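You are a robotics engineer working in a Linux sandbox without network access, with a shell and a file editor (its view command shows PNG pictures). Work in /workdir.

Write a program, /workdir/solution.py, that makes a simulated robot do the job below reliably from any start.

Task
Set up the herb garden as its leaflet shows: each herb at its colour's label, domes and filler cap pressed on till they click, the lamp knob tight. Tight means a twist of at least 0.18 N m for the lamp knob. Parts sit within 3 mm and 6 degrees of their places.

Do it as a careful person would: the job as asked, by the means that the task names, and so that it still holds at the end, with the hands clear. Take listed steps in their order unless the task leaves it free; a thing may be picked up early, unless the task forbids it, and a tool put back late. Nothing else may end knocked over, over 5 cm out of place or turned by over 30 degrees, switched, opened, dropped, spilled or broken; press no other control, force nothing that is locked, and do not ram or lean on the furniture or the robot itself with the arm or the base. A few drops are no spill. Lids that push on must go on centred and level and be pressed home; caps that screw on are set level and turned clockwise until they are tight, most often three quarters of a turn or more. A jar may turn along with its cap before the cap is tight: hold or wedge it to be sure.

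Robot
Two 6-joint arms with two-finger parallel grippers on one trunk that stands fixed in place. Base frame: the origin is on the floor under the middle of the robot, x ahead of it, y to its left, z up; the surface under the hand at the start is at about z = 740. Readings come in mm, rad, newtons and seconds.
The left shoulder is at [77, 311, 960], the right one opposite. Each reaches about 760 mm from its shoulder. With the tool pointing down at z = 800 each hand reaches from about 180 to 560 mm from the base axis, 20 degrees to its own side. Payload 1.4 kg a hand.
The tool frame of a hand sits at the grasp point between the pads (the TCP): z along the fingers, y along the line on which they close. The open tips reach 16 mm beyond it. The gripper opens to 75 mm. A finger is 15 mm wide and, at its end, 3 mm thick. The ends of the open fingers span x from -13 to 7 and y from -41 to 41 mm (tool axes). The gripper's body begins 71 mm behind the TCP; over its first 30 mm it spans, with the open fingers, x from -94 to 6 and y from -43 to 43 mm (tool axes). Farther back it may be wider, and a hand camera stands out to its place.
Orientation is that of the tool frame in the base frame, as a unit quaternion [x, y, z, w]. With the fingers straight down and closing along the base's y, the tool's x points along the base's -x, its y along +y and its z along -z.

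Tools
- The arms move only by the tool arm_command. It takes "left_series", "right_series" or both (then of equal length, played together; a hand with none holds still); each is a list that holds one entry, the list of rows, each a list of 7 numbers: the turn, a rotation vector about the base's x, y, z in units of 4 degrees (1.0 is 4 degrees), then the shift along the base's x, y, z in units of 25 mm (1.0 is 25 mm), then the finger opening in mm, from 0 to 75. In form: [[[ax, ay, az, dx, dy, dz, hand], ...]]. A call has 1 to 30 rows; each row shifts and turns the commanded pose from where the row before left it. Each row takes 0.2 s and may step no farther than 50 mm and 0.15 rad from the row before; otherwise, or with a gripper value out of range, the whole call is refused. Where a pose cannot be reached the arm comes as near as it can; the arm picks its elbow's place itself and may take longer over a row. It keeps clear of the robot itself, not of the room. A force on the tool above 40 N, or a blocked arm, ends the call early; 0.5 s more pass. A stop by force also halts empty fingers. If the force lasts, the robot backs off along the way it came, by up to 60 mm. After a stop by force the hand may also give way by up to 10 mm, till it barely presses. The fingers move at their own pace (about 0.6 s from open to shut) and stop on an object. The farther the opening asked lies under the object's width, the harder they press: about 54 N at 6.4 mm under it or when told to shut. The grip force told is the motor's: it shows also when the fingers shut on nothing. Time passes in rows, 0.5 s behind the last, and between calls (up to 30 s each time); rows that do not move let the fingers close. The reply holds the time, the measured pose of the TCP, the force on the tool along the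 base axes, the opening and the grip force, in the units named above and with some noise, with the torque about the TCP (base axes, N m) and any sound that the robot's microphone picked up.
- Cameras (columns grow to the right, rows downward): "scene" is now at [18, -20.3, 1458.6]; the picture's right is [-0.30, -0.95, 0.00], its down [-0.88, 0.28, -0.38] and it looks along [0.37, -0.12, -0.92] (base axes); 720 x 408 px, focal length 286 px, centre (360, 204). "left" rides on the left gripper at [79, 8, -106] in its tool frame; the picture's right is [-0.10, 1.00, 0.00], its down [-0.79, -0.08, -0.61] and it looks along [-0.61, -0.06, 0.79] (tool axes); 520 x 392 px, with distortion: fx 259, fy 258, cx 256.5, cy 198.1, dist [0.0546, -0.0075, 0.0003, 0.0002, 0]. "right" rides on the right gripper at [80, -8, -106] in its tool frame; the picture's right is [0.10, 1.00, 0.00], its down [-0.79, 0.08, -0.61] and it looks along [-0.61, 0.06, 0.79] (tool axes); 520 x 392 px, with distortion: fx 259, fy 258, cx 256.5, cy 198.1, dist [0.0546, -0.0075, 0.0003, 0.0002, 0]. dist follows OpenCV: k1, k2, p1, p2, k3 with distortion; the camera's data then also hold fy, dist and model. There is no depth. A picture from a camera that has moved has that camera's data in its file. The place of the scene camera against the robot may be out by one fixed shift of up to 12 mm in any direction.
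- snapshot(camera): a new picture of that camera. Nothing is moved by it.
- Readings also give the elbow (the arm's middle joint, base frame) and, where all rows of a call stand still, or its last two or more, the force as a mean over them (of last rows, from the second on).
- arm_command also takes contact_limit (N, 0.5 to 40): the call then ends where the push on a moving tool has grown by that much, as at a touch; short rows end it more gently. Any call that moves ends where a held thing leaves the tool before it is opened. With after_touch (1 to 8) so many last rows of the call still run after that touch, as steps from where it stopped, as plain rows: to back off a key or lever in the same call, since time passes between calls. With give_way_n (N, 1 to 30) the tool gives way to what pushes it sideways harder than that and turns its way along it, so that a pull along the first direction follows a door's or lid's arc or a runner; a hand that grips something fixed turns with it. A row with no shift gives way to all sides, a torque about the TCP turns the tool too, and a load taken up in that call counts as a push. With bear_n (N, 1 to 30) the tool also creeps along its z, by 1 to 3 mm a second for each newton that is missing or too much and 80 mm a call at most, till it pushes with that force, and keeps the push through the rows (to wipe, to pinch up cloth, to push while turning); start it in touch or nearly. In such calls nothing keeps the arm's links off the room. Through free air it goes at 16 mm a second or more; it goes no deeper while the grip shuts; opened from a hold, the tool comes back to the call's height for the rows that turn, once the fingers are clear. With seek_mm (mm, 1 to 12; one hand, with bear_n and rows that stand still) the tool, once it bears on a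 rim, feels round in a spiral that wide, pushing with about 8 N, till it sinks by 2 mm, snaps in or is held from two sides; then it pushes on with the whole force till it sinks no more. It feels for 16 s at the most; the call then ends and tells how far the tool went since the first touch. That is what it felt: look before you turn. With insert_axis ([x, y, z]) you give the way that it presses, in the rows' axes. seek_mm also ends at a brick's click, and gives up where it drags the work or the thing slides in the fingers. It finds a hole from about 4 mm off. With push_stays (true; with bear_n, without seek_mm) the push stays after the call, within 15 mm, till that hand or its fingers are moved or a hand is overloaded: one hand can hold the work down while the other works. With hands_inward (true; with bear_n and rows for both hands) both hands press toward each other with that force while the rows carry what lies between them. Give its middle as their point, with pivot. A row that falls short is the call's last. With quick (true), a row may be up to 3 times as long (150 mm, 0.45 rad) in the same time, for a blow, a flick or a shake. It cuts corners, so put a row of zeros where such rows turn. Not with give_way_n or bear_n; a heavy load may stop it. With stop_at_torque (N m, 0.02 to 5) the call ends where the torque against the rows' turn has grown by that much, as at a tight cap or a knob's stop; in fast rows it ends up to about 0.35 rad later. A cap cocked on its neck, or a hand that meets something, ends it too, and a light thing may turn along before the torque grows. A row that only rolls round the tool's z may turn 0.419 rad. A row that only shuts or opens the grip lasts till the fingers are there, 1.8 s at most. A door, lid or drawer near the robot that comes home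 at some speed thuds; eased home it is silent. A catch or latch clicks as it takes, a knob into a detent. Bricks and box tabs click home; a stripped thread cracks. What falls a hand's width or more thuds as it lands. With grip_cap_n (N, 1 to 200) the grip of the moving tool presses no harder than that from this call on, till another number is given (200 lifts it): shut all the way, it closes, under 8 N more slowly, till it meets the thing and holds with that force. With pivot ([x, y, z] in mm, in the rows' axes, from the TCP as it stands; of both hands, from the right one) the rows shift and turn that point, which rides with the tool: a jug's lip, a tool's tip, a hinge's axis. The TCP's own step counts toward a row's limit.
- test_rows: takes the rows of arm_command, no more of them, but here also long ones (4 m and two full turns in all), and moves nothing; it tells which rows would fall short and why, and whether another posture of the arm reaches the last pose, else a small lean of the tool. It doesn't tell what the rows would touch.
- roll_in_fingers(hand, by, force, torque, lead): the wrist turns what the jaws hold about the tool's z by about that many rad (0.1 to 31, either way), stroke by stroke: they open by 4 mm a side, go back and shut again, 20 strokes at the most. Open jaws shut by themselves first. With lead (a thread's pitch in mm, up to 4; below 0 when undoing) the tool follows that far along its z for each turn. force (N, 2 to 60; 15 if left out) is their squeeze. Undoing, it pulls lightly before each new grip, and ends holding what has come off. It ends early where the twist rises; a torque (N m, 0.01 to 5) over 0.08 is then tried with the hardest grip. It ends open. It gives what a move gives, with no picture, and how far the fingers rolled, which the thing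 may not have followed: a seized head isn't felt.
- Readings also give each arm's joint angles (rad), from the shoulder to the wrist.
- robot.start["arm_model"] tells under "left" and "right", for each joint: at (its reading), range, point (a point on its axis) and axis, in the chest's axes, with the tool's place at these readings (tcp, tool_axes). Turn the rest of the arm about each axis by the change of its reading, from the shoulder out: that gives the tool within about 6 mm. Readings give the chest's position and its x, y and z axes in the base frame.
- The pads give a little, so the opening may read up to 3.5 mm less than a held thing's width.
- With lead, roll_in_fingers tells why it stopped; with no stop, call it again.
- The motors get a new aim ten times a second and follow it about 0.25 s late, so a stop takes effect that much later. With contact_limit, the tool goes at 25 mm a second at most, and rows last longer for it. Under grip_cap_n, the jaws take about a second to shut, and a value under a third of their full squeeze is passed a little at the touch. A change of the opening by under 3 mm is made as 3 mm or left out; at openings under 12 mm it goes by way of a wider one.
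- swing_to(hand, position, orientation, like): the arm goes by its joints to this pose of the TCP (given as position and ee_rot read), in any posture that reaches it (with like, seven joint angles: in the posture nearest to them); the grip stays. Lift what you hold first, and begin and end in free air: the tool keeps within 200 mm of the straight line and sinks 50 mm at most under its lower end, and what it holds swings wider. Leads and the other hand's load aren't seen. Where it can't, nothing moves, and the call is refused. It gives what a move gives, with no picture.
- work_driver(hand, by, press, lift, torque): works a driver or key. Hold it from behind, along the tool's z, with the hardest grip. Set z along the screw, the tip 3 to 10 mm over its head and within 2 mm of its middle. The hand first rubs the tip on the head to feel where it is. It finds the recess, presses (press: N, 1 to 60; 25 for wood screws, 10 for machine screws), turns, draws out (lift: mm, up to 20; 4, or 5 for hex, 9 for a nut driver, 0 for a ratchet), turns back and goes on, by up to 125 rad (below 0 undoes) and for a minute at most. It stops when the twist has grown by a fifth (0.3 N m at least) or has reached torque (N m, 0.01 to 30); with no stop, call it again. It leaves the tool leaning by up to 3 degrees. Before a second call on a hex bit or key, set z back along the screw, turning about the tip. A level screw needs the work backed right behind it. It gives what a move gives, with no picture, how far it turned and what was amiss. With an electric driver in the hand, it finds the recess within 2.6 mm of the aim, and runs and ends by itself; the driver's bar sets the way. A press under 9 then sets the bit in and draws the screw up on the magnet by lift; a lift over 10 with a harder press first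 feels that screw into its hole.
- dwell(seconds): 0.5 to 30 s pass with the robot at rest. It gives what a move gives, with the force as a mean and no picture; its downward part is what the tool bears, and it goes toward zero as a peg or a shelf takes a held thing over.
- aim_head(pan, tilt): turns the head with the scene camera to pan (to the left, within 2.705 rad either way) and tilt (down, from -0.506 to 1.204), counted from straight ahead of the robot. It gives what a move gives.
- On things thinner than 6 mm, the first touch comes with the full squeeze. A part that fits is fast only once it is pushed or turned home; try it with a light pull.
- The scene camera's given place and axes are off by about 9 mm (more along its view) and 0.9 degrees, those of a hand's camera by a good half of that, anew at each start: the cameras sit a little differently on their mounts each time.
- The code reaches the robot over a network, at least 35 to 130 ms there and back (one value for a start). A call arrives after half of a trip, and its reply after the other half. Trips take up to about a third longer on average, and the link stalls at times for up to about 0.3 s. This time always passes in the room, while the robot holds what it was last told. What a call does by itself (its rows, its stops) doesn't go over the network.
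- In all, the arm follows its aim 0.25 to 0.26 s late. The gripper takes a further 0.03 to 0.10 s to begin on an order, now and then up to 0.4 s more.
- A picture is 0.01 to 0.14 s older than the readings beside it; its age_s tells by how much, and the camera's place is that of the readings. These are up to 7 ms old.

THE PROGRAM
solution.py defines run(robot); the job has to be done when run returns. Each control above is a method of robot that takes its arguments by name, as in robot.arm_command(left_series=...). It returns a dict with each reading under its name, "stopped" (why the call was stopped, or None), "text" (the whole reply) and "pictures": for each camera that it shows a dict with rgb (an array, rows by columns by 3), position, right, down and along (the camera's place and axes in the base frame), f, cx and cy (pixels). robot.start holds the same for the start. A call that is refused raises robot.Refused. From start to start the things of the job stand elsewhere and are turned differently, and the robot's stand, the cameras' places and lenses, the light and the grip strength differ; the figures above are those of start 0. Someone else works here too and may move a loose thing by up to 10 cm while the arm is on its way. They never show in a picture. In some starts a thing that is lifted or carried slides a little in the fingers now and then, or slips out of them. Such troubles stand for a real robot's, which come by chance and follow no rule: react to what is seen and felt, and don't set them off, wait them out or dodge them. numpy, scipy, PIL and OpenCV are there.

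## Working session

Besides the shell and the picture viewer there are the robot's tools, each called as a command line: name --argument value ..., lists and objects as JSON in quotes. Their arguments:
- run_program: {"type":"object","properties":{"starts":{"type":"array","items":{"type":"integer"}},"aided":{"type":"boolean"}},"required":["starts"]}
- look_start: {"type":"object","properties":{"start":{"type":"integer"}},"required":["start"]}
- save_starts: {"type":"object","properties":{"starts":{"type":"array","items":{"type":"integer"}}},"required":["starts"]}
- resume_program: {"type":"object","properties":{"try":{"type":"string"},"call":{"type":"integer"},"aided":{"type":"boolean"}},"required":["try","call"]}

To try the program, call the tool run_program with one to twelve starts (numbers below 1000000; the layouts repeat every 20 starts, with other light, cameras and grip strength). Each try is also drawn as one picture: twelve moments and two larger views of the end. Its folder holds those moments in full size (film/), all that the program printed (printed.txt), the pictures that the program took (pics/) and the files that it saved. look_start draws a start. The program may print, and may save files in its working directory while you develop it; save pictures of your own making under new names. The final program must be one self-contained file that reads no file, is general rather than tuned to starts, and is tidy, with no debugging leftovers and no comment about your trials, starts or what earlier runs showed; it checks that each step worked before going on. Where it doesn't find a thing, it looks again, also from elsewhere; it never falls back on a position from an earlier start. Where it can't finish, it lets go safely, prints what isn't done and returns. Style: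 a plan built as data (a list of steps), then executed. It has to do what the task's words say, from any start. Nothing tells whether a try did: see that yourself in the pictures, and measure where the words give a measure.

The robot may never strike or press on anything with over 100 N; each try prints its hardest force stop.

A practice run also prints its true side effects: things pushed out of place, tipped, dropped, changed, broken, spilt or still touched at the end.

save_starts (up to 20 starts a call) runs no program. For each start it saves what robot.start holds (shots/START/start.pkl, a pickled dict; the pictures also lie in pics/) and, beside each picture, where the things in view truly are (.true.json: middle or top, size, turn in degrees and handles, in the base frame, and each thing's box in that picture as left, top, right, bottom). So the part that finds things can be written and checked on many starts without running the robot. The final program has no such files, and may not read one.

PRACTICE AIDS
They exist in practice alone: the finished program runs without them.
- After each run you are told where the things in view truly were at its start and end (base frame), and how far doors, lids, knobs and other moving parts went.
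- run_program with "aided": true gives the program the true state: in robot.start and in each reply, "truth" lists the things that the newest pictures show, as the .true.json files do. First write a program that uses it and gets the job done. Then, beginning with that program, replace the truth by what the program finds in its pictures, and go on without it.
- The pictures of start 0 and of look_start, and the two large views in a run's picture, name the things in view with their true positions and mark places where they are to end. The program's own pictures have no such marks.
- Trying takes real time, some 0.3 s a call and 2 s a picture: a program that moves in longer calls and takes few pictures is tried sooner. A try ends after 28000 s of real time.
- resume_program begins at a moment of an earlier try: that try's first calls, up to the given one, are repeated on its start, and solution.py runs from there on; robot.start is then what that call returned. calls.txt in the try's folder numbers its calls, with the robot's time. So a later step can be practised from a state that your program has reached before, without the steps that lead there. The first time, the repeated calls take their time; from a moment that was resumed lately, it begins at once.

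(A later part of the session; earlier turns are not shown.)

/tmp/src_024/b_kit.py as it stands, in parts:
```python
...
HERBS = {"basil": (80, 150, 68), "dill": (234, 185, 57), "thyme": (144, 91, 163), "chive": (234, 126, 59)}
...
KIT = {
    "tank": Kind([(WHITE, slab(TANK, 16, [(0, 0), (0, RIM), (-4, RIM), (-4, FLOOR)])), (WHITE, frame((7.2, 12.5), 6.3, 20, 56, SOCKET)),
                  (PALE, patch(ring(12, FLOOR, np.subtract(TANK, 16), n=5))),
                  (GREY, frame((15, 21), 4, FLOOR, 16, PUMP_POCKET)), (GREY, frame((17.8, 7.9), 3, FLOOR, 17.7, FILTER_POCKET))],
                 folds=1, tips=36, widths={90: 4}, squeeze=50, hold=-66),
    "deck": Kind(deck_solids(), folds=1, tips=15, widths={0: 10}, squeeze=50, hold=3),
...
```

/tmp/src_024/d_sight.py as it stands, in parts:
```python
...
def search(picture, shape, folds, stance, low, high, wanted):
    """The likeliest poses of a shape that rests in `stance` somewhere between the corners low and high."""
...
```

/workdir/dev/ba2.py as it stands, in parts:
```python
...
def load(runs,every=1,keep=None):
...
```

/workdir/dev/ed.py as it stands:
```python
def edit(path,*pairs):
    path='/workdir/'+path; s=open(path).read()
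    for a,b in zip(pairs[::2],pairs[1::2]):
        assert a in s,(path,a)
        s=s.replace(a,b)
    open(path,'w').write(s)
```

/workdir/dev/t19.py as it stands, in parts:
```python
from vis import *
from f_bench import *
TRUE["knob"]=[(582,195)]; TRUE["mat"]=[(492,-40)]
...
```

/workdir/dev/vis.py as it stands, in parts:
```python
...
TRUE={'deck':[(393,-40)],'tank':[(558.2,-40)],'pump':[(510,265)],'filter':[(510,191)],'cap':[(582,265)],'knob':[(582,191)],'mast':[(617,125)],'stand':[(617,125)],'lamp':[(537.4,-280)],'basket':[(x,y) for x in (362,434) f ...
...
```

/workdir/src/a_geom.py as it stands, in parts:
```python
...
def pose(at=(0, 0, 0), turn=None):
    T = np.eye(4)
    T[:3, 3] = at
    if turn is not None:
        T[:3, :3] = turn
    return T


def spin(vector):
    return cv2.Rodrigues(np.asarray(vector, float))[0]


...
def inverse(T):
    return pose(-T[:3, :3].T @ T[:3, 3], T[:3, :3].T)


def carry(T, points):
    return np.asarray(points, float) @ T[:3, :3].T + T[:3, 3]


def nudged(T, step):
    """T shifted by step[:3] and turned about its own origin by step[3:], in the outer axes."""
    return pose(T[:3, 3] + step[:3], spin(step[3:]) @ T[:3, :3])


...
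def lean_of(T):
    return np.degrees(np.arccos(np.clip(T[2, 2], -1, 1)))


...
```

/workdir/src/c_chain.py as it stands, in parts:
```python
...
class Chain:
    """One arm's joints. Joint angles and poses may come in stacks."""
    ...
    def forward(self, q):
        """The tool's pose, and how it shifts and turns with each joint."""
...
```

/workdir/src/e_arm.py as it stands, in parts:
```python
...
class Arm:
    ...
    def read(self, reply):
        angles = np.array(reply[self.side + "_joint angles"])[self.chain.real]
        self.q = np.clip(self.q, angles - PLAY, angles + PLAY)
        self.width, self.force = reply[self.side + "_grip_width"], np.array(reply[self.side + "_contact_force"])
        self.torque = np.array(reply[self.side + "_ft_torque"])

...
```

```bash
cd /workdir; cat src/i_job.py dev/harness.py solution.py dev/st.sh dev/lk.py dev/ed.py dev/vis.py
```

```text
from h_skills import *

# ---------------------------------------------------------------- the job


@dataclasses.dataclass
class Joint:
    """How a part goes onto its host. It enters `depth` mm above its seat, aimed to `within` mm, and may be pushed in
    with `push` N while it is held. rest is where it settles under its own weight, if that differs from the seat."""
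    part: str
    seat: np.ndarray
    depth: float
    within: float
    push: float = 6
    clicks: bool = False
    host: str = "tank"
    rest: np.ndarray = None


def make_room(bench):
    """Changes the tank's and the deck's places, so that both hands reach all of the tank."""
    tank, deck, behind = bench.one("tank"), bench.one("deck"), pose((178, 0, 0))
    holder, _ = take(bench, deck, raised(bench.site @ behind, tank.kind.height), 0)
    travel(bench, holder, pose((0, holder.sign * 215, 0)) @ holder.pose)
    if apart(tank.pose, bench.site) > 15:
        draw_tank(bench, bench.site)
    put_down(bench, holder, tank.pose @ behind)


def seated(bench, arm, part, host, rest):
    """Whether a part that has just been let go is seen to rest in its place."""
    share, count = bench.look(arm, host, part)[part]
    miss = inverse(host.pose @ rest) @ part.pose
    print(" placed", part.name, round(share, 2), count, miss[:3, 3], round(lean_of(miss), 1))
    return count < 20 or part.shape.clear or (share > 0.25 and np.linalg.norm(miss[:3, 3]) < 3.5 and lean_of(miss) < 6)


def build(bench, joint):
    host = bench.one(joint.host)
    goal = host.pose @ joint.seat
    name = bench.herbs[HOLES.index(tuple(joint.seat[:2, 3]))] if joint.part == "plug" else joint.part
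    part = min((thing for thing in bench.named(name) if not thing.host), key=lambda thing: np.linalg.norm(between(thing.pose, goal)[:2]))
    half_turn = part.kind.folds == 2 and abs(yaw_of(inverse(goal) @ part.pose)) > 90
    arm, turned = take(bench, part, goal @ pose(turn=about("z", 180 * half_turn)), joint.depth + 15)
    seat = joint.seat @ pose(turn=(inverse(goal) @ turned)[:3, :3])
    rest = seat if joint.rest is None else joint.rest
    if name == "deck":
        host.shape = TANK_IN_SHADE
    arm.heard = ""
    insert(bench, arm, host, seat, joint.depth, joint.within, joint.push)
    let_go(arm, min(part.kind.height - part.kind.tips + 8, 30))
    if not seated(bench, arm, part, host, rest):
        raise Trouble(f"the {name} is not in its place")
    if name == "deck":
        move(bench.group(host), lying(part.pose, bench.level) @ inverse(host.pose))
    part.host, part.pose = host, host.pose @ rest
    for force in (24, 36) if joint.clicks else ():
        if "snap" not in arm.heard:
            press(bench, arm, part, force)
    if joint.clicks and "snap" not in arm.heard:
        part.host = None
        raise Trouble(f"the {name} does not click")


PLAN = [
    ("find the parts", Bench.survey),
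    ("draw the tank within reach", make_room),
    ("filter into the tank", build, Joint("filter", pose((*FILTER_POCKET, FLOOR)), 11.7, 0.6, push=24)),
    ("pump into the tank", build, Joint("pump", pose((*PUMP_POCKET, FLOOR)), 10, 0.6, push=13)),
    ("deck onto the tank", build, Joint("deck", pose((0, 0, 51)), 7, 0.6)),
    ("filler cap pressed on", build, Joint("cap", pose((*FILLER, 55)), 8, 0.5, push=0, clicks=True)),
    *[("basket into the deck", build, Joint("basket", pose((*hole, 25)), 38, 1.5)) for hole in HOLES],
    *[("herb at its label", build, Joint("plug", pose((*hole, 28.7)), 44, 1.2, push=3)) for hole in HOLES],
    *[("dome pressed on", build, Joint("dome", pose((*hole, 65.8)), 7, 0.6, push=0, clicks=True)) for hole in HOLES],
    ("mast into its socket", build, Joint("mast", pose((*SOCKET, 12)), 44, 0.5, push=24)),
    ("lamp onto the mast", build, Joint("lamp", pose((0, 0, 147.6)), 18, 0.5, rest=pose((-1.3, 0, 143.2), about("y", -3.3)))),
    ("knob onto its screw", build, Joint("knob", pose((85.8, 0, 24.4), about("y", 2.3)), 8, 0.5, push=3, host="lamp")),
    ("knob tight", lambda bench: screw(bench, bench.one("knob"))),
    ("garden back to the tank's place", lambda bench: push_tank(bench, bench.home)),
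]


def attempt(bench, words, action, *arguments):
    """Does one step. After a trouble it frees the hands, looks round and begins the step again."""
    for count in range(5):
        try:
            if count and bench.home is not None:
                clear_hands(bench)
                bench.take_stock()
            action(bench, *arguments)
            return True
        except (Trouble, bench.robot.Refused) as trouble:
            print(f"{words}: {trouble}")
    return False


def run(robot):
    bench = Bench(robot)
    undone = list(itertools.dropwhile(lambda step: attempt(bench, *step), PLAN))
    attempt(bench, "hands clear", clear_hands)
    print("not done: " + "; ".join(step[0] for step in undone) if undone else "the herb garden is set up")
import sys,os,pickle,time,traceback; sys.path[:0]=['/workdir/src']
import numpy as np, cv2
import i_job as J
from i_job import *
from vis import draw
np.set_printoptions(precision=1,suppress=True,linewidth=200)
NAMES={'deck':'grow deck','lamp':'grow lamp','mast':'lamp mast','pump':'water pump','filter':'pump filter','basket':'grow basket','cap':'filler cap','dome':'grow dome','knob':'lamp knob','tank':'garden tank',**{h:h+' plug' for h in HERBS}}
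LOG=open('log.txt','w')
def log(*a): print(*a,file=LOG,flush=True)
class Proxy:
    def __init__(s,r): s.r=r; s.start=r.start; s.Refused=r.Refused; s.n=0; s.truth=None; s.clock=0
    def __getattr__(s,k):
        f=getattr(s.r,k)
        def g(**kw):
            s.n+=1; rep=f(**kw)
            if rep.get('truth') is not None: s.truth=rep['truth']['things'] if isinstance(rep['truth'],dict) else rep['truth']
            s.clock=rep.get('clock',s.clock)
            for l in rep['text'].split('\n'):
                if 'heard' in l.lower() or 'crack' in l.lower() or 'out of reach' in l.lower() or 'click' in l.lower() or 'thud' in l.lower(): log('  SOUND',s.n,l[:300])
            if rep.get('stopped'): log('  STOP',s.n,rep['stopped'])
            s.last=rep
            return rep
        return g
def true_of(R,t):
    c=[np.array(e['centre'],float) for e in R.truth or [] if e['name'].startswith(NAMES.get(t.name,'?'))]
    return min(c,key=lambda p:np.linalg.norm(p-t.middle)) if c else None
_look=Bench.look
def look(B,arm,focus=None,placed=None,**k):
    R=B.robot; p0=arm.pose; g0=arm.grasp; f0=focus.pose if focus else None; t0=time.time()
    sh=_look(B,arm,focus,placed,**k); D=np.repeat([1,57.3],3)
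    who=sys._getframe(1).f_code.co_name+'<'+sys._getframe(2).f_code.co_name
    s='%d %.0fs %s %s tcp%s fix%s w%.1f'%(R.n,R.clock,who,arm.side[0],arm.pose[:3,3].round(),between(p0,arm.pose)*D,arm.width)
    if focus: s+=' | %s %.2f/%d d%s'%(focus.name,*share_of(sh,B.group(focus)),(between(f0,focus.pose)*D)[[0,1,5]])
    part=arm.held or placed
    if part:
        s+=' | %s %.2f/%d'%(part.name,*sh[part])
        if arm.held and np.abs(g0-arm.grasp).max()>1e-4: s+=' SLID%s'%(between(g0,arm.grasp)*D)
        rel=inverse(B.named('tank')[0].pose)@part.pose; s+=' rel%s%s'%(rel[:3,3],np.degrees(spin_of(rel@pose(turn=about('z',-yaw_of(rel)*(part.kind.folds==0))))))
    for t in (focus,part):
        if t is not None and true_of(R,t) is not None: s+=' E:%s%s'%(t.name[:3],t.middle-true_of(R,t)-B.__dict__.get('E0',0))
    import re; log(re.sub(r' +',' ',s).replace('[ ','[').replace(' ]',']').replace('-0. ','0 ').replace('. ',' ').replace('.]',']').replace('servo<','').replace('<attempt','').replace('<build','').replace('<main',''))
    os.makedirs('looks',exist_ok=True); cv2.imwrite('looks/%04d.jpg'%R.n,draw(B.outline,1.5),[1,88])
    pickle.dump((B.raw,state(B),arm.side,R.truth),open('looks/%04d.pkl'%R.n,'wb'))
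    return sh
Bench.look=look
_snap=Bench.snap
def snap(B,c):
    p=_snap(B,c); B.raw=dict(B.robot.last['pictures'][c])
    if sys._getframe(1).f_code.co_name!='_look' and sys._getframe(1).f_code.co_name!='look':
        os.makedirs('looks',exist_ok=True); pickle.dump((B.raw,state(B),c,B.robot.truth),open('looks/s%04d.pkl'%B.robot.n,'wb'))
    return p
Bench.snap=snap
_print=print
def both(*a,**k): log('P',*a); (_print(*a,**k) if not str(a[0]).startswith(' ') else None)
import h_skills,f_bench
J.print=h_skills.print=f_bench.print=both
def state(B):
    ix=lambda t:None if t is None else B.things.index(t)
    return dict(things=[(t.name,t.pose,ix(t.host)) for t in B.things],arms=[{**{k:v for k,v in vars(a).items() if k not in('robot','chain','held','heard')},'held':ix(a.held)} for a in B.arms],
        rest={k:v for k,v in vars(B).items() if k not in('robot','things','arms','outline','raw','scene')},n=B.robot.n,scene=getattr(B.scene,'pose',None))
def restore(B,S):
    B.things=[Thing(n,T) for n,T,_ in S['things']]; vars(B).update(S['rest'])
    for t,(_,_,h) in zip(B.things,S['things']): t.host=None if h is None else B.things[h]
    B.named('deck')[0].shape=Shape(deck_solids(B.herbs))
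    if B.named('deck')[0].host: B.named('tank')[0].shape=TANK_IN_SHADE
    for a,d in zip(B.arms,S['arms']): vars(a).update(d); a.held=None if d['held'] is None else B.things[d['held']]
    B.robot.n=S['n']
    B.scene=type('S',(),dict(pose=S.get('scene'))) if S.get('scene') is not None else Picture(B.robot.r.snapshot(camera='scene')['pictures']['scene'])
    if not B.named('mat'): B.things.append(Thing('mat',pose((492.7,-41,B.level))))
def main(robot,resume=None,first=0,last=99,after=None,before=None,file=None):
    R=Proxy(robot)
    if resume: R.start=pickle.load(open(f'/workdir/runs/{resume}/start.pkl','rb'))
    pickle.dump({k:v for k,v in R.start.items()},open('start.pkl','wb'))
    B=Bench(R); t0=time.time()
    try:
        if resume: restore(B,pickle.load(open(f'/workdir/runs/{resume}/state{file or first}.pkl','rb')))
        if before: before(B)
        for k,step in list(enumerate(J.PLAN))+[(len(J.PLAN),None)]:
            if k<first: continue
            if k==1 and R.truth: B.E0=np.mean([t.middle-true_of(R,t) for t in B.things if t.name in HERBS and true_of(R,t) is not None],0); log('survey level',B.level,B.E0,[t.pose[:3,3] for t in B.named('mat')])
            pickle.dump(state(B),open(f'state{k}.pkl','wb')); log('== STEP',k,'call',R.n,step and step[0])
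            if k>last or step is None: break
            if not J.attempt(B,*step): print('GAVE UP at',k,step[0]); J.attempt(B,'clear',J.clear_hands); break
        if after: after(B)
    except Exception: traceback.print_exc(limit=-3,file=sys.stdout); log(traceback.format_exc())
    print('calls',R.n,'clock %.0f real %.0f'%(R.clock,time.time()-t0))
import sys; sys.path[:0]=['/workdir/src','/workdir/dev']
import harness
def run(robot):
    harness.main(robot)
#!/bin/bash
# st.sh run step [maxlines]
awk -v s="$2" '/^== STEP/{p=($3==s)} p' /workdir/runs/$1/log.txt | cut -c1-${4:-230} | head -${3:-40}
import sys,glob,cv2,numpy as np
from vis import grid
run=glob.glob('/workdir/runs/%s_start*'%sys.argv[1].zfill(3)) if '_' not in sys.argv[1] else ['/workdir/runs/'+sys.argv[1]]
ims=[]
for n in sys.argv[2:]:
    im=cv2.imread('%s/looks/%04d.jpg'%(run[0],int(n))); cv2.putText(im,n,(5,25),0,0.9,(0,255,255),2); ims.append(im)
cv2.imwrite('/workdir/pics/m.png',grid(ims,2))
def edit(path,*pairs):
    path='/workdir/'+path; s=open(path).read()
    for a,b in zip(pairs[::2],pairs[1::2]):
        assert a in s,(path,a)
        s=s.replace(a,b)
    open(path,'w').write(s)
import sys; sys.path[:0]=['/workdir/src']
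from d_sight import *
import pickle,time
np.set_printoptions(precision=2,suppress=True,linewidth=170)
TRUE={'deck':[(393,-40)],'tank':[(558.2,-40)],'pump':[(510,265)],'filter':[(510,191)],'cap':[(582,265)],'knob':[(582,191)],'mast':[(617,125)],'stand':[(617,125)],'lamp':[(537.4,-280)],'basket':[(x,y) for x in (362,434) for y in (191,265)],'dome':[(x,y) for x in (360,442) for y in (-215,-297)],**{n:[(x,118)] for x,n in zip((357,417,477,537),HERBS)},'holder':[(x,118) for x in (357,417,477,537)]}
def layout(): return [Thing(n,pose((x,y,749))) for n,v in TRUE.items() for x,y in v]
def screens(T,w): return [Thing('f',T@pose((0,s*w/2,0)),SCREENS[s]) for s in (1,-1)]+[Thing('b',T,BODY)]
def draw(o,sc=2,flip=True):
    im=cv2.resize(o.picture.rgb[:,:,::-1],None,fx=sc,fy=sc,interpolation=cv2.INTER_CUBIC)
    if len(o.rows):
        px=o.lines()[1]; off,w=o.measure(2)[2:]
        for p,a,b in zip(px,off,w): cv2.circle(im,tuple(np.round(((p+0.5)*sc-0.5)*8).astype(int).tolist()),int(4*sc),(0,255,0) if b>0 and abs(a)<0.8 else (0,0,255),-1,cv2.LINE_AA,3)
    return im[::-1,::-1].copy() if flip else im
def grid(ims,cols):
    ims=list(ims); h=max(i.shape[0] for i in ims); w=max(i.shape[1] for i in ims)
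    ims=[np.pad(i,((0,h-i.shape[0]),(0,w-i.shape[1]),(0,0))) for i in ims]
    while len(ims)%cols: ims.append(np.zeros_like(ims[0]))
    return np.vstack([np.hstack(ims[i:i+cols]) for i in range(0,len(ims),cols)])
```

View /workdir/start0/pics/000_scene.png

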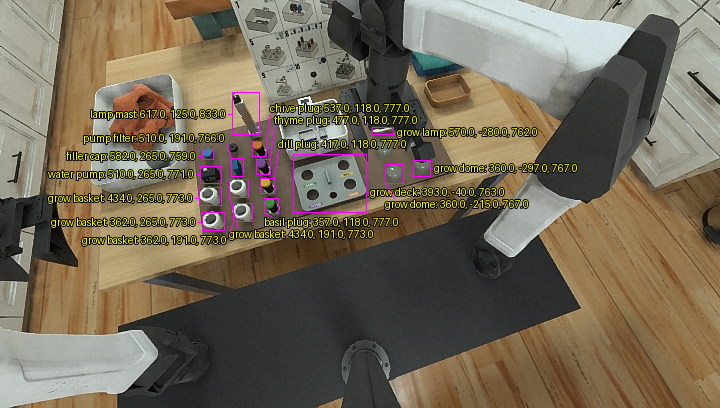

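```bash
cd /workdir; ls runs/024_start16; ls runs/024_start16/looks | head -20; ls runs/024_start16/looks | wc -l; head -60 runs/024_start16/log.txt | cut -c1-220; for r in runs/024_*; do echo $r $(ls $r/looks/*.jpg | wc -l) $(grep -c STEP $r/log.txt); done; cat dev/t31.py
```

```text
calls.txt
film
film.png
log.txt
looks
pics
printed.txt
solution.py
start.pkl
state0.pkl
state1.pkl
state10.pkl
state11.pkl
state12.pkl
state13.pkl
state14.pkl
state15.pkl
state16.pkl
state17.pkl
state18.pkl
state19.pkl
state2.pkl
state20.pkl
state21.pkl
state22.pkl
state23.pkl
state3.pkl
state4.pkl
state5.pkl
state6.pkl
state7.pkl
state8.pkl
state9.pkl
0030.jpg
0030.pkl
0034.jpg
0034.pkl
0036.jpg
0036.pkl
0041.jpg
0041.pkl
0045.jpg
0045.pkl
0048.jpg
0048.pkl
0051.jpg
0051.pkl
0053.jpg
0053.pkl
0056.jpg
0056.pkl
0058.jpg
0058.pkl
539
== STEP 0 call 0 find the parts
survey level 748.9568211943716 [ 2.7 -1.  -0. ] [array([493.9, -41.4, 749. ])]
== STEP 1 call 28 draw the tank within reach
30 65s take<make_room r tcp[392 -44 808] fix[0.1 -4 -1.9 1 1 -1.2] w26.2 | deck 0.99/628 d[-0.1 0.2 -0.1] E:dec[-0.6 0.4 4]
34 68s take r tcp[391 -40 780] fix[-0.2 -0.6 -0.3 0 0 -0] w26.2 | deck 0.98/932 d[-0.2 -0.3 0.1] E:dec[-0.8 0.1 4]
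36 70s take<make_room r tcp[391 -41 780] fix[0.2 -0.3 0 0 -0.1 -0.1] w9.5 | deck 0.98/935 d[0 -0.3 0.1] E:dec[-0.8 0.3 3]
41 84s take<draw_tank l tcp[497 -37 837] fix[4 0.2 -2.8 0.7 -2.9 -2] w20.0 | tank 0.49/853 d[0.8 -0.7 0.6]
45 90s take l tcp[499 -37 801] fix[2.6 -0.9 -1.9 -0.8 1.1 -1.7] w20.0 | tank 0.61/991 d[0.8 0.3 0.8]
48 92s take l tcp[500 -35 802] fix[3 2.6 0.9 0 1 -0.3] w20.0 | tank 0.73/985 d[0.4 0.2 0.2]
51 94s take l tcp[496 -37 802] fix[1.3 0.1 0.5 0.2 -0.1 0.2] w20.0 | tank 0.74/931 d[0.7 0.1 0.2]
53 96s take<draw_tank l tcp[497 -37 803] fix[-0.1 0.4 -0.6 0.1 0 -0.2] w3.8 | tank 0.76/893 d[0.2 0.1 0]
56 100s draw_tank<make_room l tcp[427 -33 803] fix[-1.6 2.3 -0.9 -0.1 0.2 -1.1] w3.8 | tank 0.60/881 rel[0 0 0][0 0 -0]
58 103s draw_tank<make_room l tcp[359 -33 802] fix[-0.7 1.6 -0.4 0.7 -0.6 -0.4] w3.8 | tank 0.53/857 SLID[-0.2 0 0.3 0 -0.7 -0.3] rel[0 0 0][0 0 -0]
60 105s draw_tank<make_room l tcp[336 -34 803] fix[0.3 0.5 0.1 0.4 -0.3 0.1] w3.8 | tank 0.74/850 rel[0 0 0][0 0 -0]
64 110s draw_tank<make_room l tcp[339 -36 834] fix[-1.2 0.1 0.8 -0.6 0.7 -0.5] w14.9 | tank 0.67/839 d[-2 -0.7 -0.5]
68 122s put_down<make_room r tcp[577 -41 848] fix[1.4 -4.2 5.7 -2.6 -2.3 -0.3] w9.5 | deck 0.87/977 rel[178.2 -5.9 68.2][-3 -1.7 -0] E:dec[0.5 -5.6 9.1]
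70 128s put_down<make_room r tcp[574 -35 784] fix[-1.2 4.2 -5.5 2.9 2.5 1.4] w9.5 | deck 0.81/761 rel[173.6 2.9 4.3][2.2 2.4 1.2] E:dec[1.2 -2.4 3.3]
72 130s put_down<make_room r tcp[578 -38 782] fix[1 -1 -1.5 0 0.2 -0.6] w9.5 | deck 0.61/709 rel[178.2 -1.3 2][0 0.4 -0.6] E:dec[1.1 -0.9 3]
76 135s put_down<make_room r tcp[582 -35 802] fix[0.4 0.7 0.4 -0.1 0 -0.1] w20.5 | deck 0.98/616 d[0 0 0] E:dec[0.6 -0.9 4]
== STEP 2 call 76 filter into the tank
79 146s take l tcp[503 187 819] fix[-5.7 -4.2 4 -1.2 2 0.2] w29.7 | filter 0.94/81 d[0.1 -0.1 0.3] E:fil[0.7 -0.6 0]
83 151s take l tcp[509 189 782] fix[0.3 -0.3 0.2 0.2 0.1 -0.2] w29.7 | filter 0.80/101 d[0 0 0.2] E:fil[0.6 -0.6 0]
85 153s take l tcp[508 189 780] fix[0.2 0.2 0.1 0 0 0.1] w13.5 | filter 0.51/65 d[0.6 0.4 0.4] E:fil[1.2 -1 0]
88 162s insert l tcp[398 -57 812] fix[0.3 5.3 -3.5 1.3 0.7 -0.1] w13.5 | tank 0.83/1347 d[-0.3 -2.4 -0.1] | filter 0.58/64 SLID[-1.7 0.3 2 -0.8 -3.6 0.2] rel[1.7 -15.6 29.8][-4.5 -2.8 179.5] E:fil[0.4 1.9 -1.2]
91 164s insert l tcp[397 -66 804] fix[-1.6 -1.7 -0.6 -0.1 -0.3 -0.3] w13.5 | tank 0.84/1280 d[0 -0.3 0] | filter 0.62/54 rel[-0.3 -25.9 21.9][-0.6 0.4 179.9] E:fil[0.2 0.9 -1.1]
94 167s insert l tcp[398 -65 804] fix[0.4 -0.2 1.6 -0.2 0 0.2] w13.5 | tank 0.84/1306 d[-0.1 -0.2 0] | filter 0.62/54 rel[0.5 -24 21.7][-0.1 0.2 -179.9] E:fil[0 0.4 -1.3]
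96 169s insert l tcp[399 -65 793] fix[0.3 0.1 -0.1 0.1 -0.1 0] w13.5 | tank 0.81/1288 d[0 -0.1 -0] | filter 0.65/41 rel[1.2 -24.2 11.3][0.3 -0.1 -179.9] E:fil[0.7 1.2 -1.7]
98 170s insert l tcp[399 -65 790] fix[1 1.6 -0.3 0.1 0 0.1] w13.5 | tank 0.79/1266 d[0 0.3 -0] | filter 0.51/38 rel[1.2 -24.4 8][-0.4 0.4 179.9] E:fil[0.7 1.3 -2]
100 172s insert l tcp[399 -64 789] fix[0.9 1.1 0.8 -0.1 0 -0] w13.5 | tank 0.80/1269 d[0.2 0.4 -0] | filter 0.51/37 rel[1.2 -24.5 6.6][-0.4 0.5 179.9] E:fil[0.9 1.6 -1.4]
104 177s seated l tcp[397 -66 809] fix[-0.8 -0.8 -2 0.1 0.1 0] w24.6 | tank 0.79/1293 d[-0.3 -0.7 0.1] | filter 0.73/66 rel[1.7 -24 5.8][-0.4 1.5 -179.8] E:fil[1.2 1.1 -2.2]
P  placed filter 0.73 66 [-1.7 -0.  -0.2] 1.0
== STEP 3 call 104 pump into the tank
106 182s take l tcp[510 257 832] fix[-1.6 -7.7 4.1 -1.3 -0.7 -0.1] w56.4 | pump 0.91/138 d[0.2 0 -0.1] E:pum[1.4 -0.6 0]
110 186s take l tcp[511 265 781] fix[0.7 1.4 0 -0.2 0.2 0.1] w56.4 | pump 0.85/183 d[0 0.1 -0.1] E:pum[1.4 -0.5 0]
113 188s take l tcp[508 264 780] fix[-0.3 0.9 -0.4 0.1 0.1 0] w56.4 | pump 0.84/183 d[0.1 0 -0] E:pum[1.4 -0.6 0]
116 191s take l tcp[513 262 782] fix[0.3 -0.6 0.3 -0.1 0 0] w56.4 | pump 0.84/184 d[-0.1 0 0.1] E:pum[1.4 -0.5 0]
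118 193s take l tcp[512 263 782] fix[-0.5 0 -1 0.2 0.1 -0] w39.7 | pump 0.75/156 d[0 0.1 -0.2] E:pum[1.4 -0.2 0]
121 201s insert l tcp[402 -16 820] fix[1.2 4 -1.2 1.4 0.6 0.2] w39.7 | tank 0.75/1170 d[0.2 -0.8 0.3] | pump 0.67/147 rel[0.5 26.8 38.2][1.4 1 0.2] E:pum[0.2 -0.1 0.2]
124 204s insert l tcp[402 -20 802] fix[0.1 0.1 -0.6 0.2 -0.1 0] w39.7 | tank 0.76/1202 d[0.1 0 -0] | pump 0.56/147 rel[0.7 21.5 20.2][0.3 -0.2 -0.1] E:pum[0 -0.1 0.2]
126 206s insert l tcp[401 -20 794] fix[-1.2 -1.4 0.4 0.1 -0.1 -0.2] w39.7 | tank 0.76/1199 d[0 0 0] | pump 0.41/120 rel[-0.3 21.2 11.6][0 -0.2 -0.1] E:pum[0.1 -0.2 0.6]
128 208s insert l tcp[401 -21 788] fix[-0.2 0 -0.3 0.1 0 0.1] w39.7 | tank 0.75/1182 d[0 -0.2 0] | pump 0.48/122 rel[-0.1 21.1 6.5][0 -0.2 -0.1] E:pum[0.3 -0.5 0.5]
132 213s seated l tcp[401 -20 816] fix[0.2 0.2 -0.2 0 -0.1 -0] w50.5 | tank 0.74/1227 d[0 0 0] | pump 0.80/125 rel[-0.4 21.3 6.7][0.1 1.3 -0.6] E:pum[-0.5 -0.3 0.7]
P  placed pump 0.8 125 [-0.4 -0.7  0.7] 1.3
== STEP 4 call 132 deck onto the tank
135 225s take r tcp[581 -35 817] fix[-0.2 0.9 1.4 0 -0.2 -0.5] w25.4 | deck 0.97/485 d[0.9 -64.3 -2] E:dec[-0.5 -0.2 4]
137 228s take r tcp[577 -100 808] fix[-1.9 2.3 -0.1 0 0 0.2] w25.4 | deck 0.99/694 d[0.4 -0.4 0.1] E:dec[-0.1 -0.7 4]
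142 233s take r tcp[580 -103 779] fix[0.9 -0.2 1.2 0 -0.2 -0] w25.4 | deck 0.99/914 d[0.2 0.1 0] E:dec[0.1 -0.6 4]
145 235s take r tcp[581 -104 780] fix[-0.2 -0.6 -1 -0.1 0.2 -0.1] w25.4 | deck 0.99/910 d[0.5 -0.2 -0.1] E:dec[0.6 -0.8 4]
148 237s take r tcp[585 -102 781] fix[0.4 -0.6 -0.3 0 0 -0] w25.4 | deck 0.99/863 d[0 -0.1 -0] E:dec[0.6 -0.9 4]
150 239s take r tcp[585 -102 779] fix[0.4 0.7 0.8 0.1 -0.2 0.1] w9.5 | deck 0.98/894 d[0.2 0.8 0] E:dec[0.7 -1.2 3]
153 246s insert r tcp[400 -44 845] fix[-1.2 -0.8 -0.8 -0.3 0.3 -0.2] w9.5 | tank 1.00/120 d[0 0.6 -0.2] | deck 0.88/904 rel[-3.9 -2.9 66.7][-0.7 1.2 -0.1] E:dec[0.1 0.4 3.7]
156 248s insert r tcp[402 -42 839] fix[-0.3 1 0.5 0 -0.2 0.1] w9.5 | tank 0.99/140 d[0 0.4 0] | deck 0.91/913 rel[-1.6 -0.9 60.4][-0.1 0.1 0.2] E:dec[0.1 0.6 3.4]
159 250s insert r tcp[403 -41 838] fix[-0.3 0.4 -0.5 0 0.1 0] w9.5 | tank 0.98/131 d[0 0.2 -0] | deck 0.91/913 rel[-0.7 -0.1 59.7][-0.2 0.2 0.2] E:dec[0.1 1.5 3.7]
161 252s insert r tcp[403 -40 833] fix[0 0.3 0.6 0 -0.1 0.1] w9.5 | tank 1.00/167 d[-0.1 -0.2 0] | deck 0.87/908 rel[0.2 0.9 53.8][0.1 0 0.2] E:dec[-0.2 1.2 3.8]
163 254s insert r tcp[403 -41 830] fix[-0.2 -0.8 -0.4 0 0.1 0.1] w9.5 | tank 0.94/178 d[0.3 -2.6 0] | deck 0.84/908 rel[-0.2 2.5 51.5][0.2 -0.1 -0] E:dec[-0.4 0.2 3.5]
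167 258s seated r tcp[408 -38 855] fix[0 0.2 -0.9 0 0 0] w20.5 | tank 1.00/28 d[-0.7 0.7 1.1] | deck 0.98/589 rel[0.5 2 51][0 -0.1 -1.1] E:dec[-0.4 0.5 4]
P  placed deck 0.98 589 [0.5 2.  0. ] 0.1
== STEP 5 call 167 filler cap pressed on
170 269s take l tcp[583 261 806] fix[0.2 -1.9 1.5 -1.5 -0.7 -0.1] w41.6 | cap 0.90/54 d[-0.2 -0.1 0] E:cap[1.1 -1.1 0.2]
173 272s take l tcp[582 262 777] fix[0.2 -0.2 0.6 0.1 -0.1 -0.2] w41.6 | cap 0.85/64 d[0.1 0.2 0] E:cap[1.2 -0.9 0.2]
runs/024_start1 283 24
runs/024_start13 225 19
runs/024_start14 218 19
runs/024_start15 167 11
runs/024_start16 265 24
runs/024_start17 117 10
runs/024_start18 233 19
runs/024_start19 219 19
runs/024_start2 203 17
runs/024_start3 301 24
runs/024_start4 189 16
runs/024_start5 50 3
import sys,glob,pickle,re,numpy as np
sys.path[:0]=['/workdir/src']
from e_arm import *
D={}
for run in sorted(glob.glob('/workdir/runs/024_start*')):
    st=pickle.load(open(run+'/start.pkl','rb')); L={}
    for l in open(run+'/log.txt'):
        m=re.match(r'(\d+) \d+s (\S+) [lr] tcp.*fix\[(.*?)\]',l)
        if m: L[int(m[1])]=(m[2],np.array(m[3].split(),float))
    for f in sorted(glob.glob(run+'/looks/0*.pkl')):
        n=int(f[-8:-4]); raw,S,side,truth=pickle.load(open(f,'rb')); a=S['arms'][side=='right']
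        if not L[n][1].any(): continue
        D.setdefault((run[-7:],side),dict(chain=Chain(st,side),rows=[]))['rows'].append(dict(n=n,who=L[n][0],q=a['q'],e=a['error'],way=a['way'],held=None if a['held'] is None else S['things'][a['held']][0],force=a['force'],torque=a['torque'],aim=a['aim']))
pickle.dump(D,open('err.pkl','wb'))
```

```bash
cd /workdir/dev; cat > t33.py <<'E'
import sys,glob,pickle,re,numpy as np
sys.path[:0]=['/workdir/src']
from c_chain import *
from b_kit import *
np.set_printoptions(precision=1,suppress=True,linewidth=200)
NAMES={'deck':'grow deck','lamp':'grow lamp','mast':'lamp mast','pump':'water pump','filter':'pump filter','basket':'grow basket','cap':'filler cap','dome':'grow dome','knob':'lamp knob','tank':'garden tank',**{h:h+' plug' for h in HERBS}}
for run in sorted(glob.glob('/workdir/runs/024_start*')):
    st=pickle.load(open(run+'/start.pkl','rb')); ch={s:Chain(st,s) for s in('left','right')}
    E0=np.array(re.search(r'survey level \S+ \[(.*?)\]',open(run+'/log.txt').read())[1].split(),float)
    prev=None; out=[]
    for f in sorted(glob.glob(run+'/looks/0*.pkl')):
        n=int(f[-8:-4]); raw,S,side,truth=pickle.load(open(f,'rb')); a=S['arms'][side=='right']
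        T=nudged(ch[side].forward(a['q'])[0],a['error'])
        if a['held'] is not None and prev is not None and prev[1]['held'] is None and prev[3]==side:
            name,P,_=S['things'][a['held']]
            def tr(truth,P):
                c=[e for e in truth or [] if e['name'].startswith(NAMES[name])]
                mid=carry(P,KIT[name].shape.middle)
                if not c: return None
                e=min(c,key=lambda e:np.linalg.norm(e['centre']-mid)); return e if np.linalg.norm(e['centre']-mid)<30 else None
            e1=tr(truth,P); e0=tr(prev[2],prev[4]['things'][a['held']][1])
            if e0 and e1:
                d=carry(inverse(T),e1['centre']+E0)-carry(inverse(prev[0]),e0['centre']+E0)
                g0=inverse(prev[0])@prev[4]['things'][a['held']][1]
                m=carry(a['grasp'],KIT[name].shape.middle)-carry(g0,KIT[name].shape.middle)
                if np.linalg.norm(d)>2.5 or np.linalg.norm(m)>1 or e1.get('tilt',0)>5: out.append('  %d %s true%s seen%s tilt %s model lean %.1f'%(n,name,d,m,e1.get('tilt'),lean_of(P)))
        prev=(T,a,truth,side,S)
    print(run[-7:]); print('\n'.join(out))
E
python3 t33.py
```

```text
_start1
  99 filter true[-3.9 -1.8  0.4] seen[ 0.  0. -0.] tilt 2 model lean 2.4
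  130 pump true[-4.4 -1.9  0.7] seen[ 0.  0. -0.] tilt 2 model lean 2.5
  160 deck true[-0.4 -2.6  0.1] seen[-0. -0. -0.] tilt 1 model lean 0.8
  193 cap true[-6.7 -1.9  3.6] seen[ 0. -0. -0.] tilt 2 model lean 4.5
  230 basket true[-3.5  2.1  1.8] seen[ 0.  0. -0.] tilt 2 model lean 2.0
  278 basket true[-5.5  0.9  0.9] seen[ 0.  0. -0.] tilt 2 model lean 2.8
  304 basket true[-3.9 -0.7  1. ] seen[ 0. -0. -0.] tilt 2 model lean 2.6
  335 dill true[-3.8  1.5  0.5] seen[ 0.  0. -0.] tilt 0 model lean 1.4
  378 chive true[-4.7 -0.1  1.4] seen[ 0.  0. -0.] tilt 3 model lean 2.1
  403 thyme true[-1.4 -1.   2.5] seen[ 0.  0. -0.] tilt 2 model lean 1.1
  475 dome true[ 4.9  0.3 -0.7] seen[ 0. -0. -0.] tilt 0 model lean 0.4
  523 dome true[3.4 0.7 0.3] seen[-0. -0. -0.] tilt 1 model lean 0.8
  590 dome true[ 5.9 -1.8  0.7] seen[ 0. -0. -0.] tilt 1 model lean 1.4
  635 mast true[-2.1 -1.7  1.6] seen[-0.  0. -0.] tilt 2 model lean 1.7
  688 lamp true[ 1.6 -2.8  0.3] seen[ 0. -0. -0.] tilt 2 model lean 2.6
start13
  151 deck true[-0.4  1.6  2. ] seen[-0. -0. -0.] tilt 1 model lean 1.2
  369 basil true[-0.5  3.4 -0.4] seen[ 0.  0. -0.] tilt 1 model lean 0.3
  395 chive true[-0.4  0.7  3.5] seen[-0.8 -0.1  1.4] tilt 2 model lean 3.9
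  423 thyme true[-1.9  0.5  1.6] seen[ 0. -0. -0.] tilt 2 model lean 1.1
  527 dome true[ 2.3 -1.  -0.8] seen[-0. -0. -0.] tilt 1 model lean 1.8
  627 mast true[ 1.   2.  -0.2] seen[-0.9  0.2  0.7] tilt 6 model lean 3.7
  673 mast true[-1.9  1.5  1.6] seen[-0. -0. -0.] tilt 10 model lean 3.3
start14
  164 deck true[ 1.1 -3.2 -0.5] seen[-0. -0. -0.] tilt 1 model lean 1.1
  188 deck true[-21.4   6.7  -3.8] seen[0. 0. 0.] tilt 2 model lean 0.8
  614 dome true[-1.5 -1.2  2.8] seen[ 0. -0. -0.] tilt 3 model lean 2.6
  647 dome true[ 5.3 -9.3  3.2] seen[ 0. -0. -0.] tilt 4 model lean 1.8
start15
  97 filter true[ 2.1 -4.2 -0.4] seen[ 0.  0. -0.] tilt 1 model lean 1.3
  176 deck true[-4.6 -3.6 -3.4] seen[-0. -0. -0.] tilt 1 model lean 3.0
  282 cap true[ -9.6 -10.2   2.2] seen[ 0.  0. -0.] tilt 1 model lean 2.7
  342 basket true[-1.3  3.5  1.6] seen[ 0.  0. -0.] tilt 1 model lean 1.7
  368 basket true[1.6 5.3 0.1] seen[-0.  0. -0.] tilt 1 model lean 1.1
  396 basket true[1.  5.4 1.3] seen[ 0.  0. -0.] tilt 3 model lean 3.2
start16
  88 filter true[-1.7 -2.8  0.8] seen[-0.7  0.   1.9] tilt 2 model lean 3.4
  264 basket true[-2.3 -1.5  0.8] seen[ 0.  0. -0.] tilt 1 model lean 1.3
  457 dome true[ 1.3 -2.6  0.3] seen[ 0. -0. -0.] tilt 1 model lean 0.8
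  506 dome true[ 2.  -1.7 -3.1] seen[ 0. -0. -0.] tilt 1 model lean 0.8
start17
  90 filter true[-2.9 -2.3  0.9] seen[ 0.  0. -0.] tilt 1 model lean 1.1
  125 pump true[-3.1 -0.2  0.9] seen[ 0.  0. -0.] tilt 1 model lean 1.3
  179 cap true[-4.1 -2.   0.3] seen[ 0.  0. -0.] tilt 1 model lean 1.1
  247 basket true[-2.9  1.2  1.2] seen[-0.  0. -0.] tilt 1 model lean 1.3
  299 basket true[-2.7 -0.4  0.4] seen[ 0.  0. -0.] tilt 1 model lean 1.0
  327 basket true[-4.9  2.2  1.3] seen[ 0.  0. -0.] tilt 2 model lean 1.6
start18
  86 filter true[ 4.3  0.3 -0.6] seen[ 0.  0. -0.] tilt 1 model lean 1.6
  115 pump true[ 5.8  1.9 -0.3] seen[ 0.  0. -0.] tilt 2 model lean 1.5
  145 deck true[-1.2  2.2 -0.2] seen[-0. -0. -0.] tilt 1 model lean 1.1
  175 cap true[ 5.3  3.1 -1.8] seen[ 0.  0. -0.] tilt 2 model lean 1.8
  214 basket true[ 4.5 -2.7 -1.5] seen[-0.  0. -0.] tilt 1 model lean 1.1
  238 basket true[ 3.6 -2.3  0.1] seen[-0.  0. -0.] tilt 1 model lean 0.9
  259 basket true[ 5.9 -2.8 -1.1] seen[-0.  0. -0.] tilt 2 model lean 1.9
  297 basket true[ 4.9  1.  -0.2] seen[ 0.  0. -0.] tilt 1 model lean 1.2
  325 dill true[ 3.7  1.5 -1.9] seen[-0. -0. -0.] tilt 0 model lean 0.3
  375 chive true[ 4.8 -0.4 -0.7] seen[-0.  0. -0.] tilt 3 model lean 1.2
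  407 chive true[-0.5  4.8 -1. ] seen[-1.7 -1.3 -2. ] tilt 10 model lean 12.1
  473 dome true[-3.5  0.3  1.3] seen[-0.  0. -0.] tilt 0 model lean 0.2
  507 dome true[-4.1 -2.4 -0.1] seen[-0. -0. -0.] tilt 1 model lean 0.3
  553 dome true[-3.3 -0.5 -1.7] seen[ 0. -0. -0.] tilt 1 model lean 1.8
  584 dome true[-6.3  0.9  1.7] seen[ 0. -0. -0.] tilt 0 model lean 0.3
  642 mast true[ 2.2  1.2 -1.5] seen[-0.  0. -0.] tilt 1 model lean 1.2
start19
  87 filter true[-2.4 -0.6  1.1] seen[ 0.  0. -0.] tilt 1 model lean 1.3
  189 deck true[-0.8 -0.3  3.6] seen[-0. -0. -0.] tilt 2 model lean 1.6
  438 thyme true[-0.8  2.3  0.8] seen[ 0.  0. -0.] tilt 1 model lean 0.8
  560 dome true[ 3.  -2.9 -2.7] seen[ 0. -0. -0.] tilt 2 model lean 1.8
  597 dome true[-0.7  2.1  1.2] seen[ 0. -0. -0.] tilt 3 model lean 2.4
  651 mast true[ 1.  -0.5  3.7] seen[5.6 0.5 7.9] tilt 4 model lean 1.9
  687 mast true[-1.   0.2  0. ] seen[ 1.6 -0.5  3.3] tilt 8 model lean 9.1
_start2
  98 filter true[-3.2 -0.8  0.3] seen[ 0.  0. -0.] tilt 1 model lean 0.7
  176 pump true[-3.  -1.3  1. ] seen[ 0.  0. -0.] tilt 1 model lean 1.1
  240 cap true[-3.6 -3.1  0.9] seen[ 0. -0. -0.] tilt 1 model lean 1.2
  281 basket true[-3.   1.7  1.4] seen[ 0.  0. -0.] tilt 2 model lean 0.9
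  334 basket true[-4.2  1.2  1.3] seen[ 0.  0. -0.] tilt 0 model lean 1.1
  361 basket true[-3.2 -1.3  0.5] seen[ 0. -0. -0.] tilt 0 model lean 0.9
  387 dill true[-2.2  0.2  1.1] seen[-0. -0. -0.] tilt 3 model lean 0.3
  474 thyme true[-2.2 -1.5  0.9] seen[ 0.  0. -0.] tilt 2 model lean 0.5
  506 dome true[ 2.3 -1.2 -0.6] seen[ 0. -0. -0.] tilt 0 model lean 0.5
  551 dome true[ 2.4  0.6 -0.1] seen[ 0. -0. -0.] tilt 1 model lean 0.7
  590 dome true[ 4.1 -2.7 -5.4] seen[ 0. -0. -0.] tilt 1 model lean 2.1
_start3
  173 cap true[-3.2 -1.7  1.2] seen[ 0. -0. -0.] tilt 2 model lean 2.3
  304 dill true[-2.5 -0.1  1.7] seen[-0. -0. -0.] tilt 0 model lean 0.3
  331 dill true[ 0.3 -0.2  0.3] seen[-1.  -0.1  3.4] tilt 2 model lean 2.2
  397 chive true[-2.5  0.1  0.7] seen[ 0.  0. -0.] tilt 4 model lean 3.1
  430 thyme true[-2.1 -0.   0.3] seen[-1.9 -0.6  0.3] tilt 3 model lean 4.4
  502 dome true[ 2.9  0.6 -1.9] seen[-0. -0. -0.] tilt 1 model lean 0.7
  541 dome true[ 4.  -3.7 -3.4] seen[ 0. -0. -0.] tilt 0 model lean 1.6
  581 dome true[ 3.4 -1.9  1.3] seen[ 0. -0. -0.] tilt 1 model lean 0.5
  643 mast true[-3.1 -2.3  4.1] seen[ 0.  0. -0.] tilt 1 model lean 0.9
_start4
  86 filter true[ 5.5  1.4 -1.1] seen[ 0.  0. -0.] tilt 2 model lean 2.2
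  118 pump true[ 6.   2.4 -0.7] seen[ 0.  0. -0.] tilt 2 model lean 2.4
  146 deck true[-0.   3.7  1.2] seen[-0. -0. -0.] tilt 1 model lean 1.2
  171 cap true[2.1 1.9 1.7] seen[ 0. -0. -0.] tilt 3 model lean 4.5
  210 basket true[ 7.3 -0.9 -1.8] seen[ 0.  0. -0.] tilt 1 model lean 1.5
  259 basket true[ 8.5 -2.6 -1.5] seen[ 0.  0. -0.] tilt 3 model lean 2.8
  290 basket true[1.9 1.5 1.3] seen[ 0. -0. -0.] tilt 3 model lean 2.8
  318 dill true[ 6.4  1.7 -2.9] seen[-0. -0. -0.] tilt 2 model lean 2.0
  344 basil true[ 2.9 -3.5 -0.3] seen[ 0.  0. -0.] tilt 1 model lean 0.4
  371 chive true[ 7.2  3.6 -5.2] seen[ 0.  0. -0.] tilt 3 model lean 2.0
  405 thyme true[ 7.4  4.2 -2.4] seen[ 0.  0. -0.] tilt 2 model lean 1.3
  469 dome true[-5.3 -2.8  0.7] seen[-0. -0. -0.] tilt 1 model lean 1.7
  500 dome true[-6.3  0.1  2.7] seen[-0. -0. -0.] tilt 2 model lean 1.6
  546 dome true[-1.6 -1.4  1.4] seen[-0.  0. -0.] tilt 3 model lean 2.5
_start5
  99 filter true[-3.9  2.5  4.1] seen[-1.2  0.1  2.3] tilt 4 model lean 11.0
  158 filter true[10.1  7.7 -0.7] seen[0. 0. 0.] tilt 2 model lean 1.2
```

```bash
cd /workdir/dev; cat >> vis.py <<'E'
NAMES={'deck':'grow deck','lamp':'grow lamp','mast':'lamp mast','pump':'water pump','filter':'pump filter','basket':'grow basket','cap':'filler cap','dome':'grow dome','knob':'lamp knob','tank':'garden tank',**{h:h+' plug' for h in HERBS}}
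def frame_of(things):
    """true -> mine, from (name,pose) just after the survey"""
    A=[];Bm=[]
    for n,T in things:
        if n in TRUE and n not in('lamp','mast','stand','holder') and n not in HERBS:
            A.append(min(TRUE[n],key=lambda p:np.hypot(*(T[:2,3]-p)))); Bm.append(T[:3,3])
    A=np.array(A,float);Bm=np.array(Bm); a=A-A.mean(0); b=Bm[:,:2]-Bm[:,:2].mean(0)
    th=np.arctan2((a[:,0]*b[:,1]-a[:,1]*b[:,0]).sum(),(a*b).sum()); R=spin([0,0,th])
    F=pose(Bm.mean(0)-R@np.r_[A.mean(0),749],R); res=carry(F,np.c_[A,np.full(len(A),749)])-Bm
    return F,np.degrees(th),np.abs(res).max(),np.sqrt((res**2).sum(1).mean())
E
python3 - <<'E'
from ed import edit
edit('dev/t33.py',"from b_kit import *","from vis import *\nnp.set_printoptions(precision=1)",
"    prev=None;","    F,*q=frame_of([t[:2] for t in pickle.load(open(run+'/state1.pkl','rb'))['things']]); print(np.array(q))\n    prev=None;",
"e1['centre']+E0","carry(F,e1['centre'])","e0['centre']+E0","carry(F,e0['centre'])",">2.5 or",">2.7 or")
E
python3 t33.py
```

```text
[-0.9  3.7  1.2]
_start1
  193 cap true[-1.7  0.4  2.7] seen[ 0. -0. -0.] tilt 2 model lean 4.5
[-0.2  3.5  1.2]
start13
  151 deck true[-0.4  2.1  2. ] seen[-0. -0. -0.] tilt 1 model lean 1.2
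  369 basil true[-0.3  3.1 -0.5] seen[ 0.  0. -0.] tilt 1 model lean 0.3
  395 chive true[0.3 0.5 3.4] seen[-0.8 -0.1  1.4] tilt 2 model lean 3.9
  627 mast true[ 1.4  2.4 -0.4] seen[-0.9  0.2  0.7] tilt 6 model lean 3.7
  673 mast true[-1.9  1.5  1.5] seen[-0. -0. -0.] tilt 10 model lean 3.3
[-0.   3.8  1.3]
start14
  164 deck true[ 1.1 -3.1 -0.5] seen[-0. -0. -0.] tilt 1 model lean 1.1
  188 deck true[-21.4   6.7  -3.8] seen[0. 0. 0.] tilt 2 model lean 0.8
  614 dome true[-1.6 -1.1  2.8] seen[ 0. -0. -0.] tilt 3 model lean 2.6
  647 dome true[ 5.2 -9.3  3.2] seen[ 0. -0. -0.] tilt 4 model lean 1.8
[-0.4  3.6  1.2]
start15
  97 filter true[ 3.8 -3.4 -0.6] seen[ 0.  0. -0.] tilt 1 model lean 1.3
  176 deck true[-4.6 -2.4 -3.4] seen[-0. -0. -0.] tilt 1 model lean 3.0
  282 cap true[-7.5 -8.9  1.6] seen[ 0.  0. -0.] tilt 1 model lean 2.7
  318 basket true[ 3.3 -0.6 -1. ] seen[-0.  0. -0.] tilt 2 model lean 1.8
  342 basket true[-0.1  3.3  1.4] seen[ 0.  0. -0.] tilt 1 model lean 1.7
  368 basket true[ 4.1  4.6 -0.5] seen[-0.  0. -0.] tilt 1 model lean 1.1
  396 basket true[2.8 5.6 0.9] seen[ 0.  0. -0.] tilt 3 model lean 3.2
[-0.3  3.6  1.2]
start16
  88 filter true[-0.4 -2.3  0.6] seen[-0.7  0.   1.9] tilt 2 model lean 3.4
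  457 dome true[ 0.3 -3.3  0.4] seen[ 0. -0. -0.] tilt 1 model lean 0.8
  506 dome true[ 0.9 -1.6 -2.9] seen[ 0. -0. -0.] tilt 1 model lean 0.8
[-0.7  3.7  1.2]
start17

[1.1 3.6 1.2]
start18
  407 chive true[-0.4  0.3 -0.3] seen[-1.7 -1.3 -2. ] tilt 10 model lean 12.1
  553 dome true[ 1.  -1.5 -2.5] seen[ 0. -0. -0.] tilt 1 model lean 1.8
[0.1 3.7 1.2]
start19
  87 filter true[-2.9 -0.8  1.2] seen[ 0.  0. -0.] tilt 1 model lean 1.3
  189 deck true[-0.8 -0.7  3.6] seen[-0. -0. -0.] tilt 2 model lean 1.6
  560 dome true[ 3.5 -3.1 -2.7] seen[ 0. -0. -0.] tilt 2 model lean 1.8
  651 mast true[ 0.6 -0.9  4. ] seen[5.6 0.5 7.9] tilt 4 model lean 1.9
  687 mast true[-1.   0.2  0.1] seen[ 1.6 -0.5  3.3] tilt 8 model lean 9.1
[-0.7  3.6  1.2]
_start2
  590 dome true[ 1.3 -2.3 -4.9] seen[ 0. -0. -0.] tilt 1 model lean 2.1
[-0.4  3.8  1.3]
_start3
  331 dill true[ 0.3 -0.3  0.3] seen[-1.  -0.1  3.4] tilt 2 model lean 2.2
  430 thyme true[-1.2  0.5  0.1] seen[-1.9 -0.6  0.3] tilt 3 model lean 4.4
  541 dome true[ 2.3 -3.5 -3.1] seen[ 0. -0. -0.] tilt 0 model lean 1.6
  643 mast true[-2.1 -1.3  3.5] seen[ 0.  0. -0.] tilt 1 model lean 0.9
[1.2 3.8 1.3]
_start4
  171 cap true[-4.2 -1.4  2.7] seen[ 0. -0. -0.] tilt 3 model lean 4.5
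  210 basket true[ 2.7  1.6 -0.3] seen[ 0.  0. -0.] tilt 1 model lean 1.5
  237 basket true[-1.1  2.4  1.4] seen[ 0.  0. -0.] tilt 1 model lean 2.2
  290 basket true[-3.2  1.1  2.1] seen[ 0. -0. -0.] tilt 3 model lean 2.8
  318 dill true[ 2.4  1.2 -1.2] seen[-0. -0. -0.] tilt 2 model lean 2.0
  371 chive true[ 3.3  3.  -2.7] seen[ 0.  0. -0.] tilt 3 model lean 2.0
  405 thyme true[ 4.9  3.  -1.9] seen[ 0.  0. -0.] tilt 2 model lean 1.3
[0.4 3.7 1.2]
_start5
  99 filter true[-5.7  1.8  4.3] seen[-1.2  0.1  2.3] tilt 4 model lean 11.0
  158 filter true[ 9.6  9.3 -0.5] seen[0. 0. 0.] tilt 2 model lean 1.2
```

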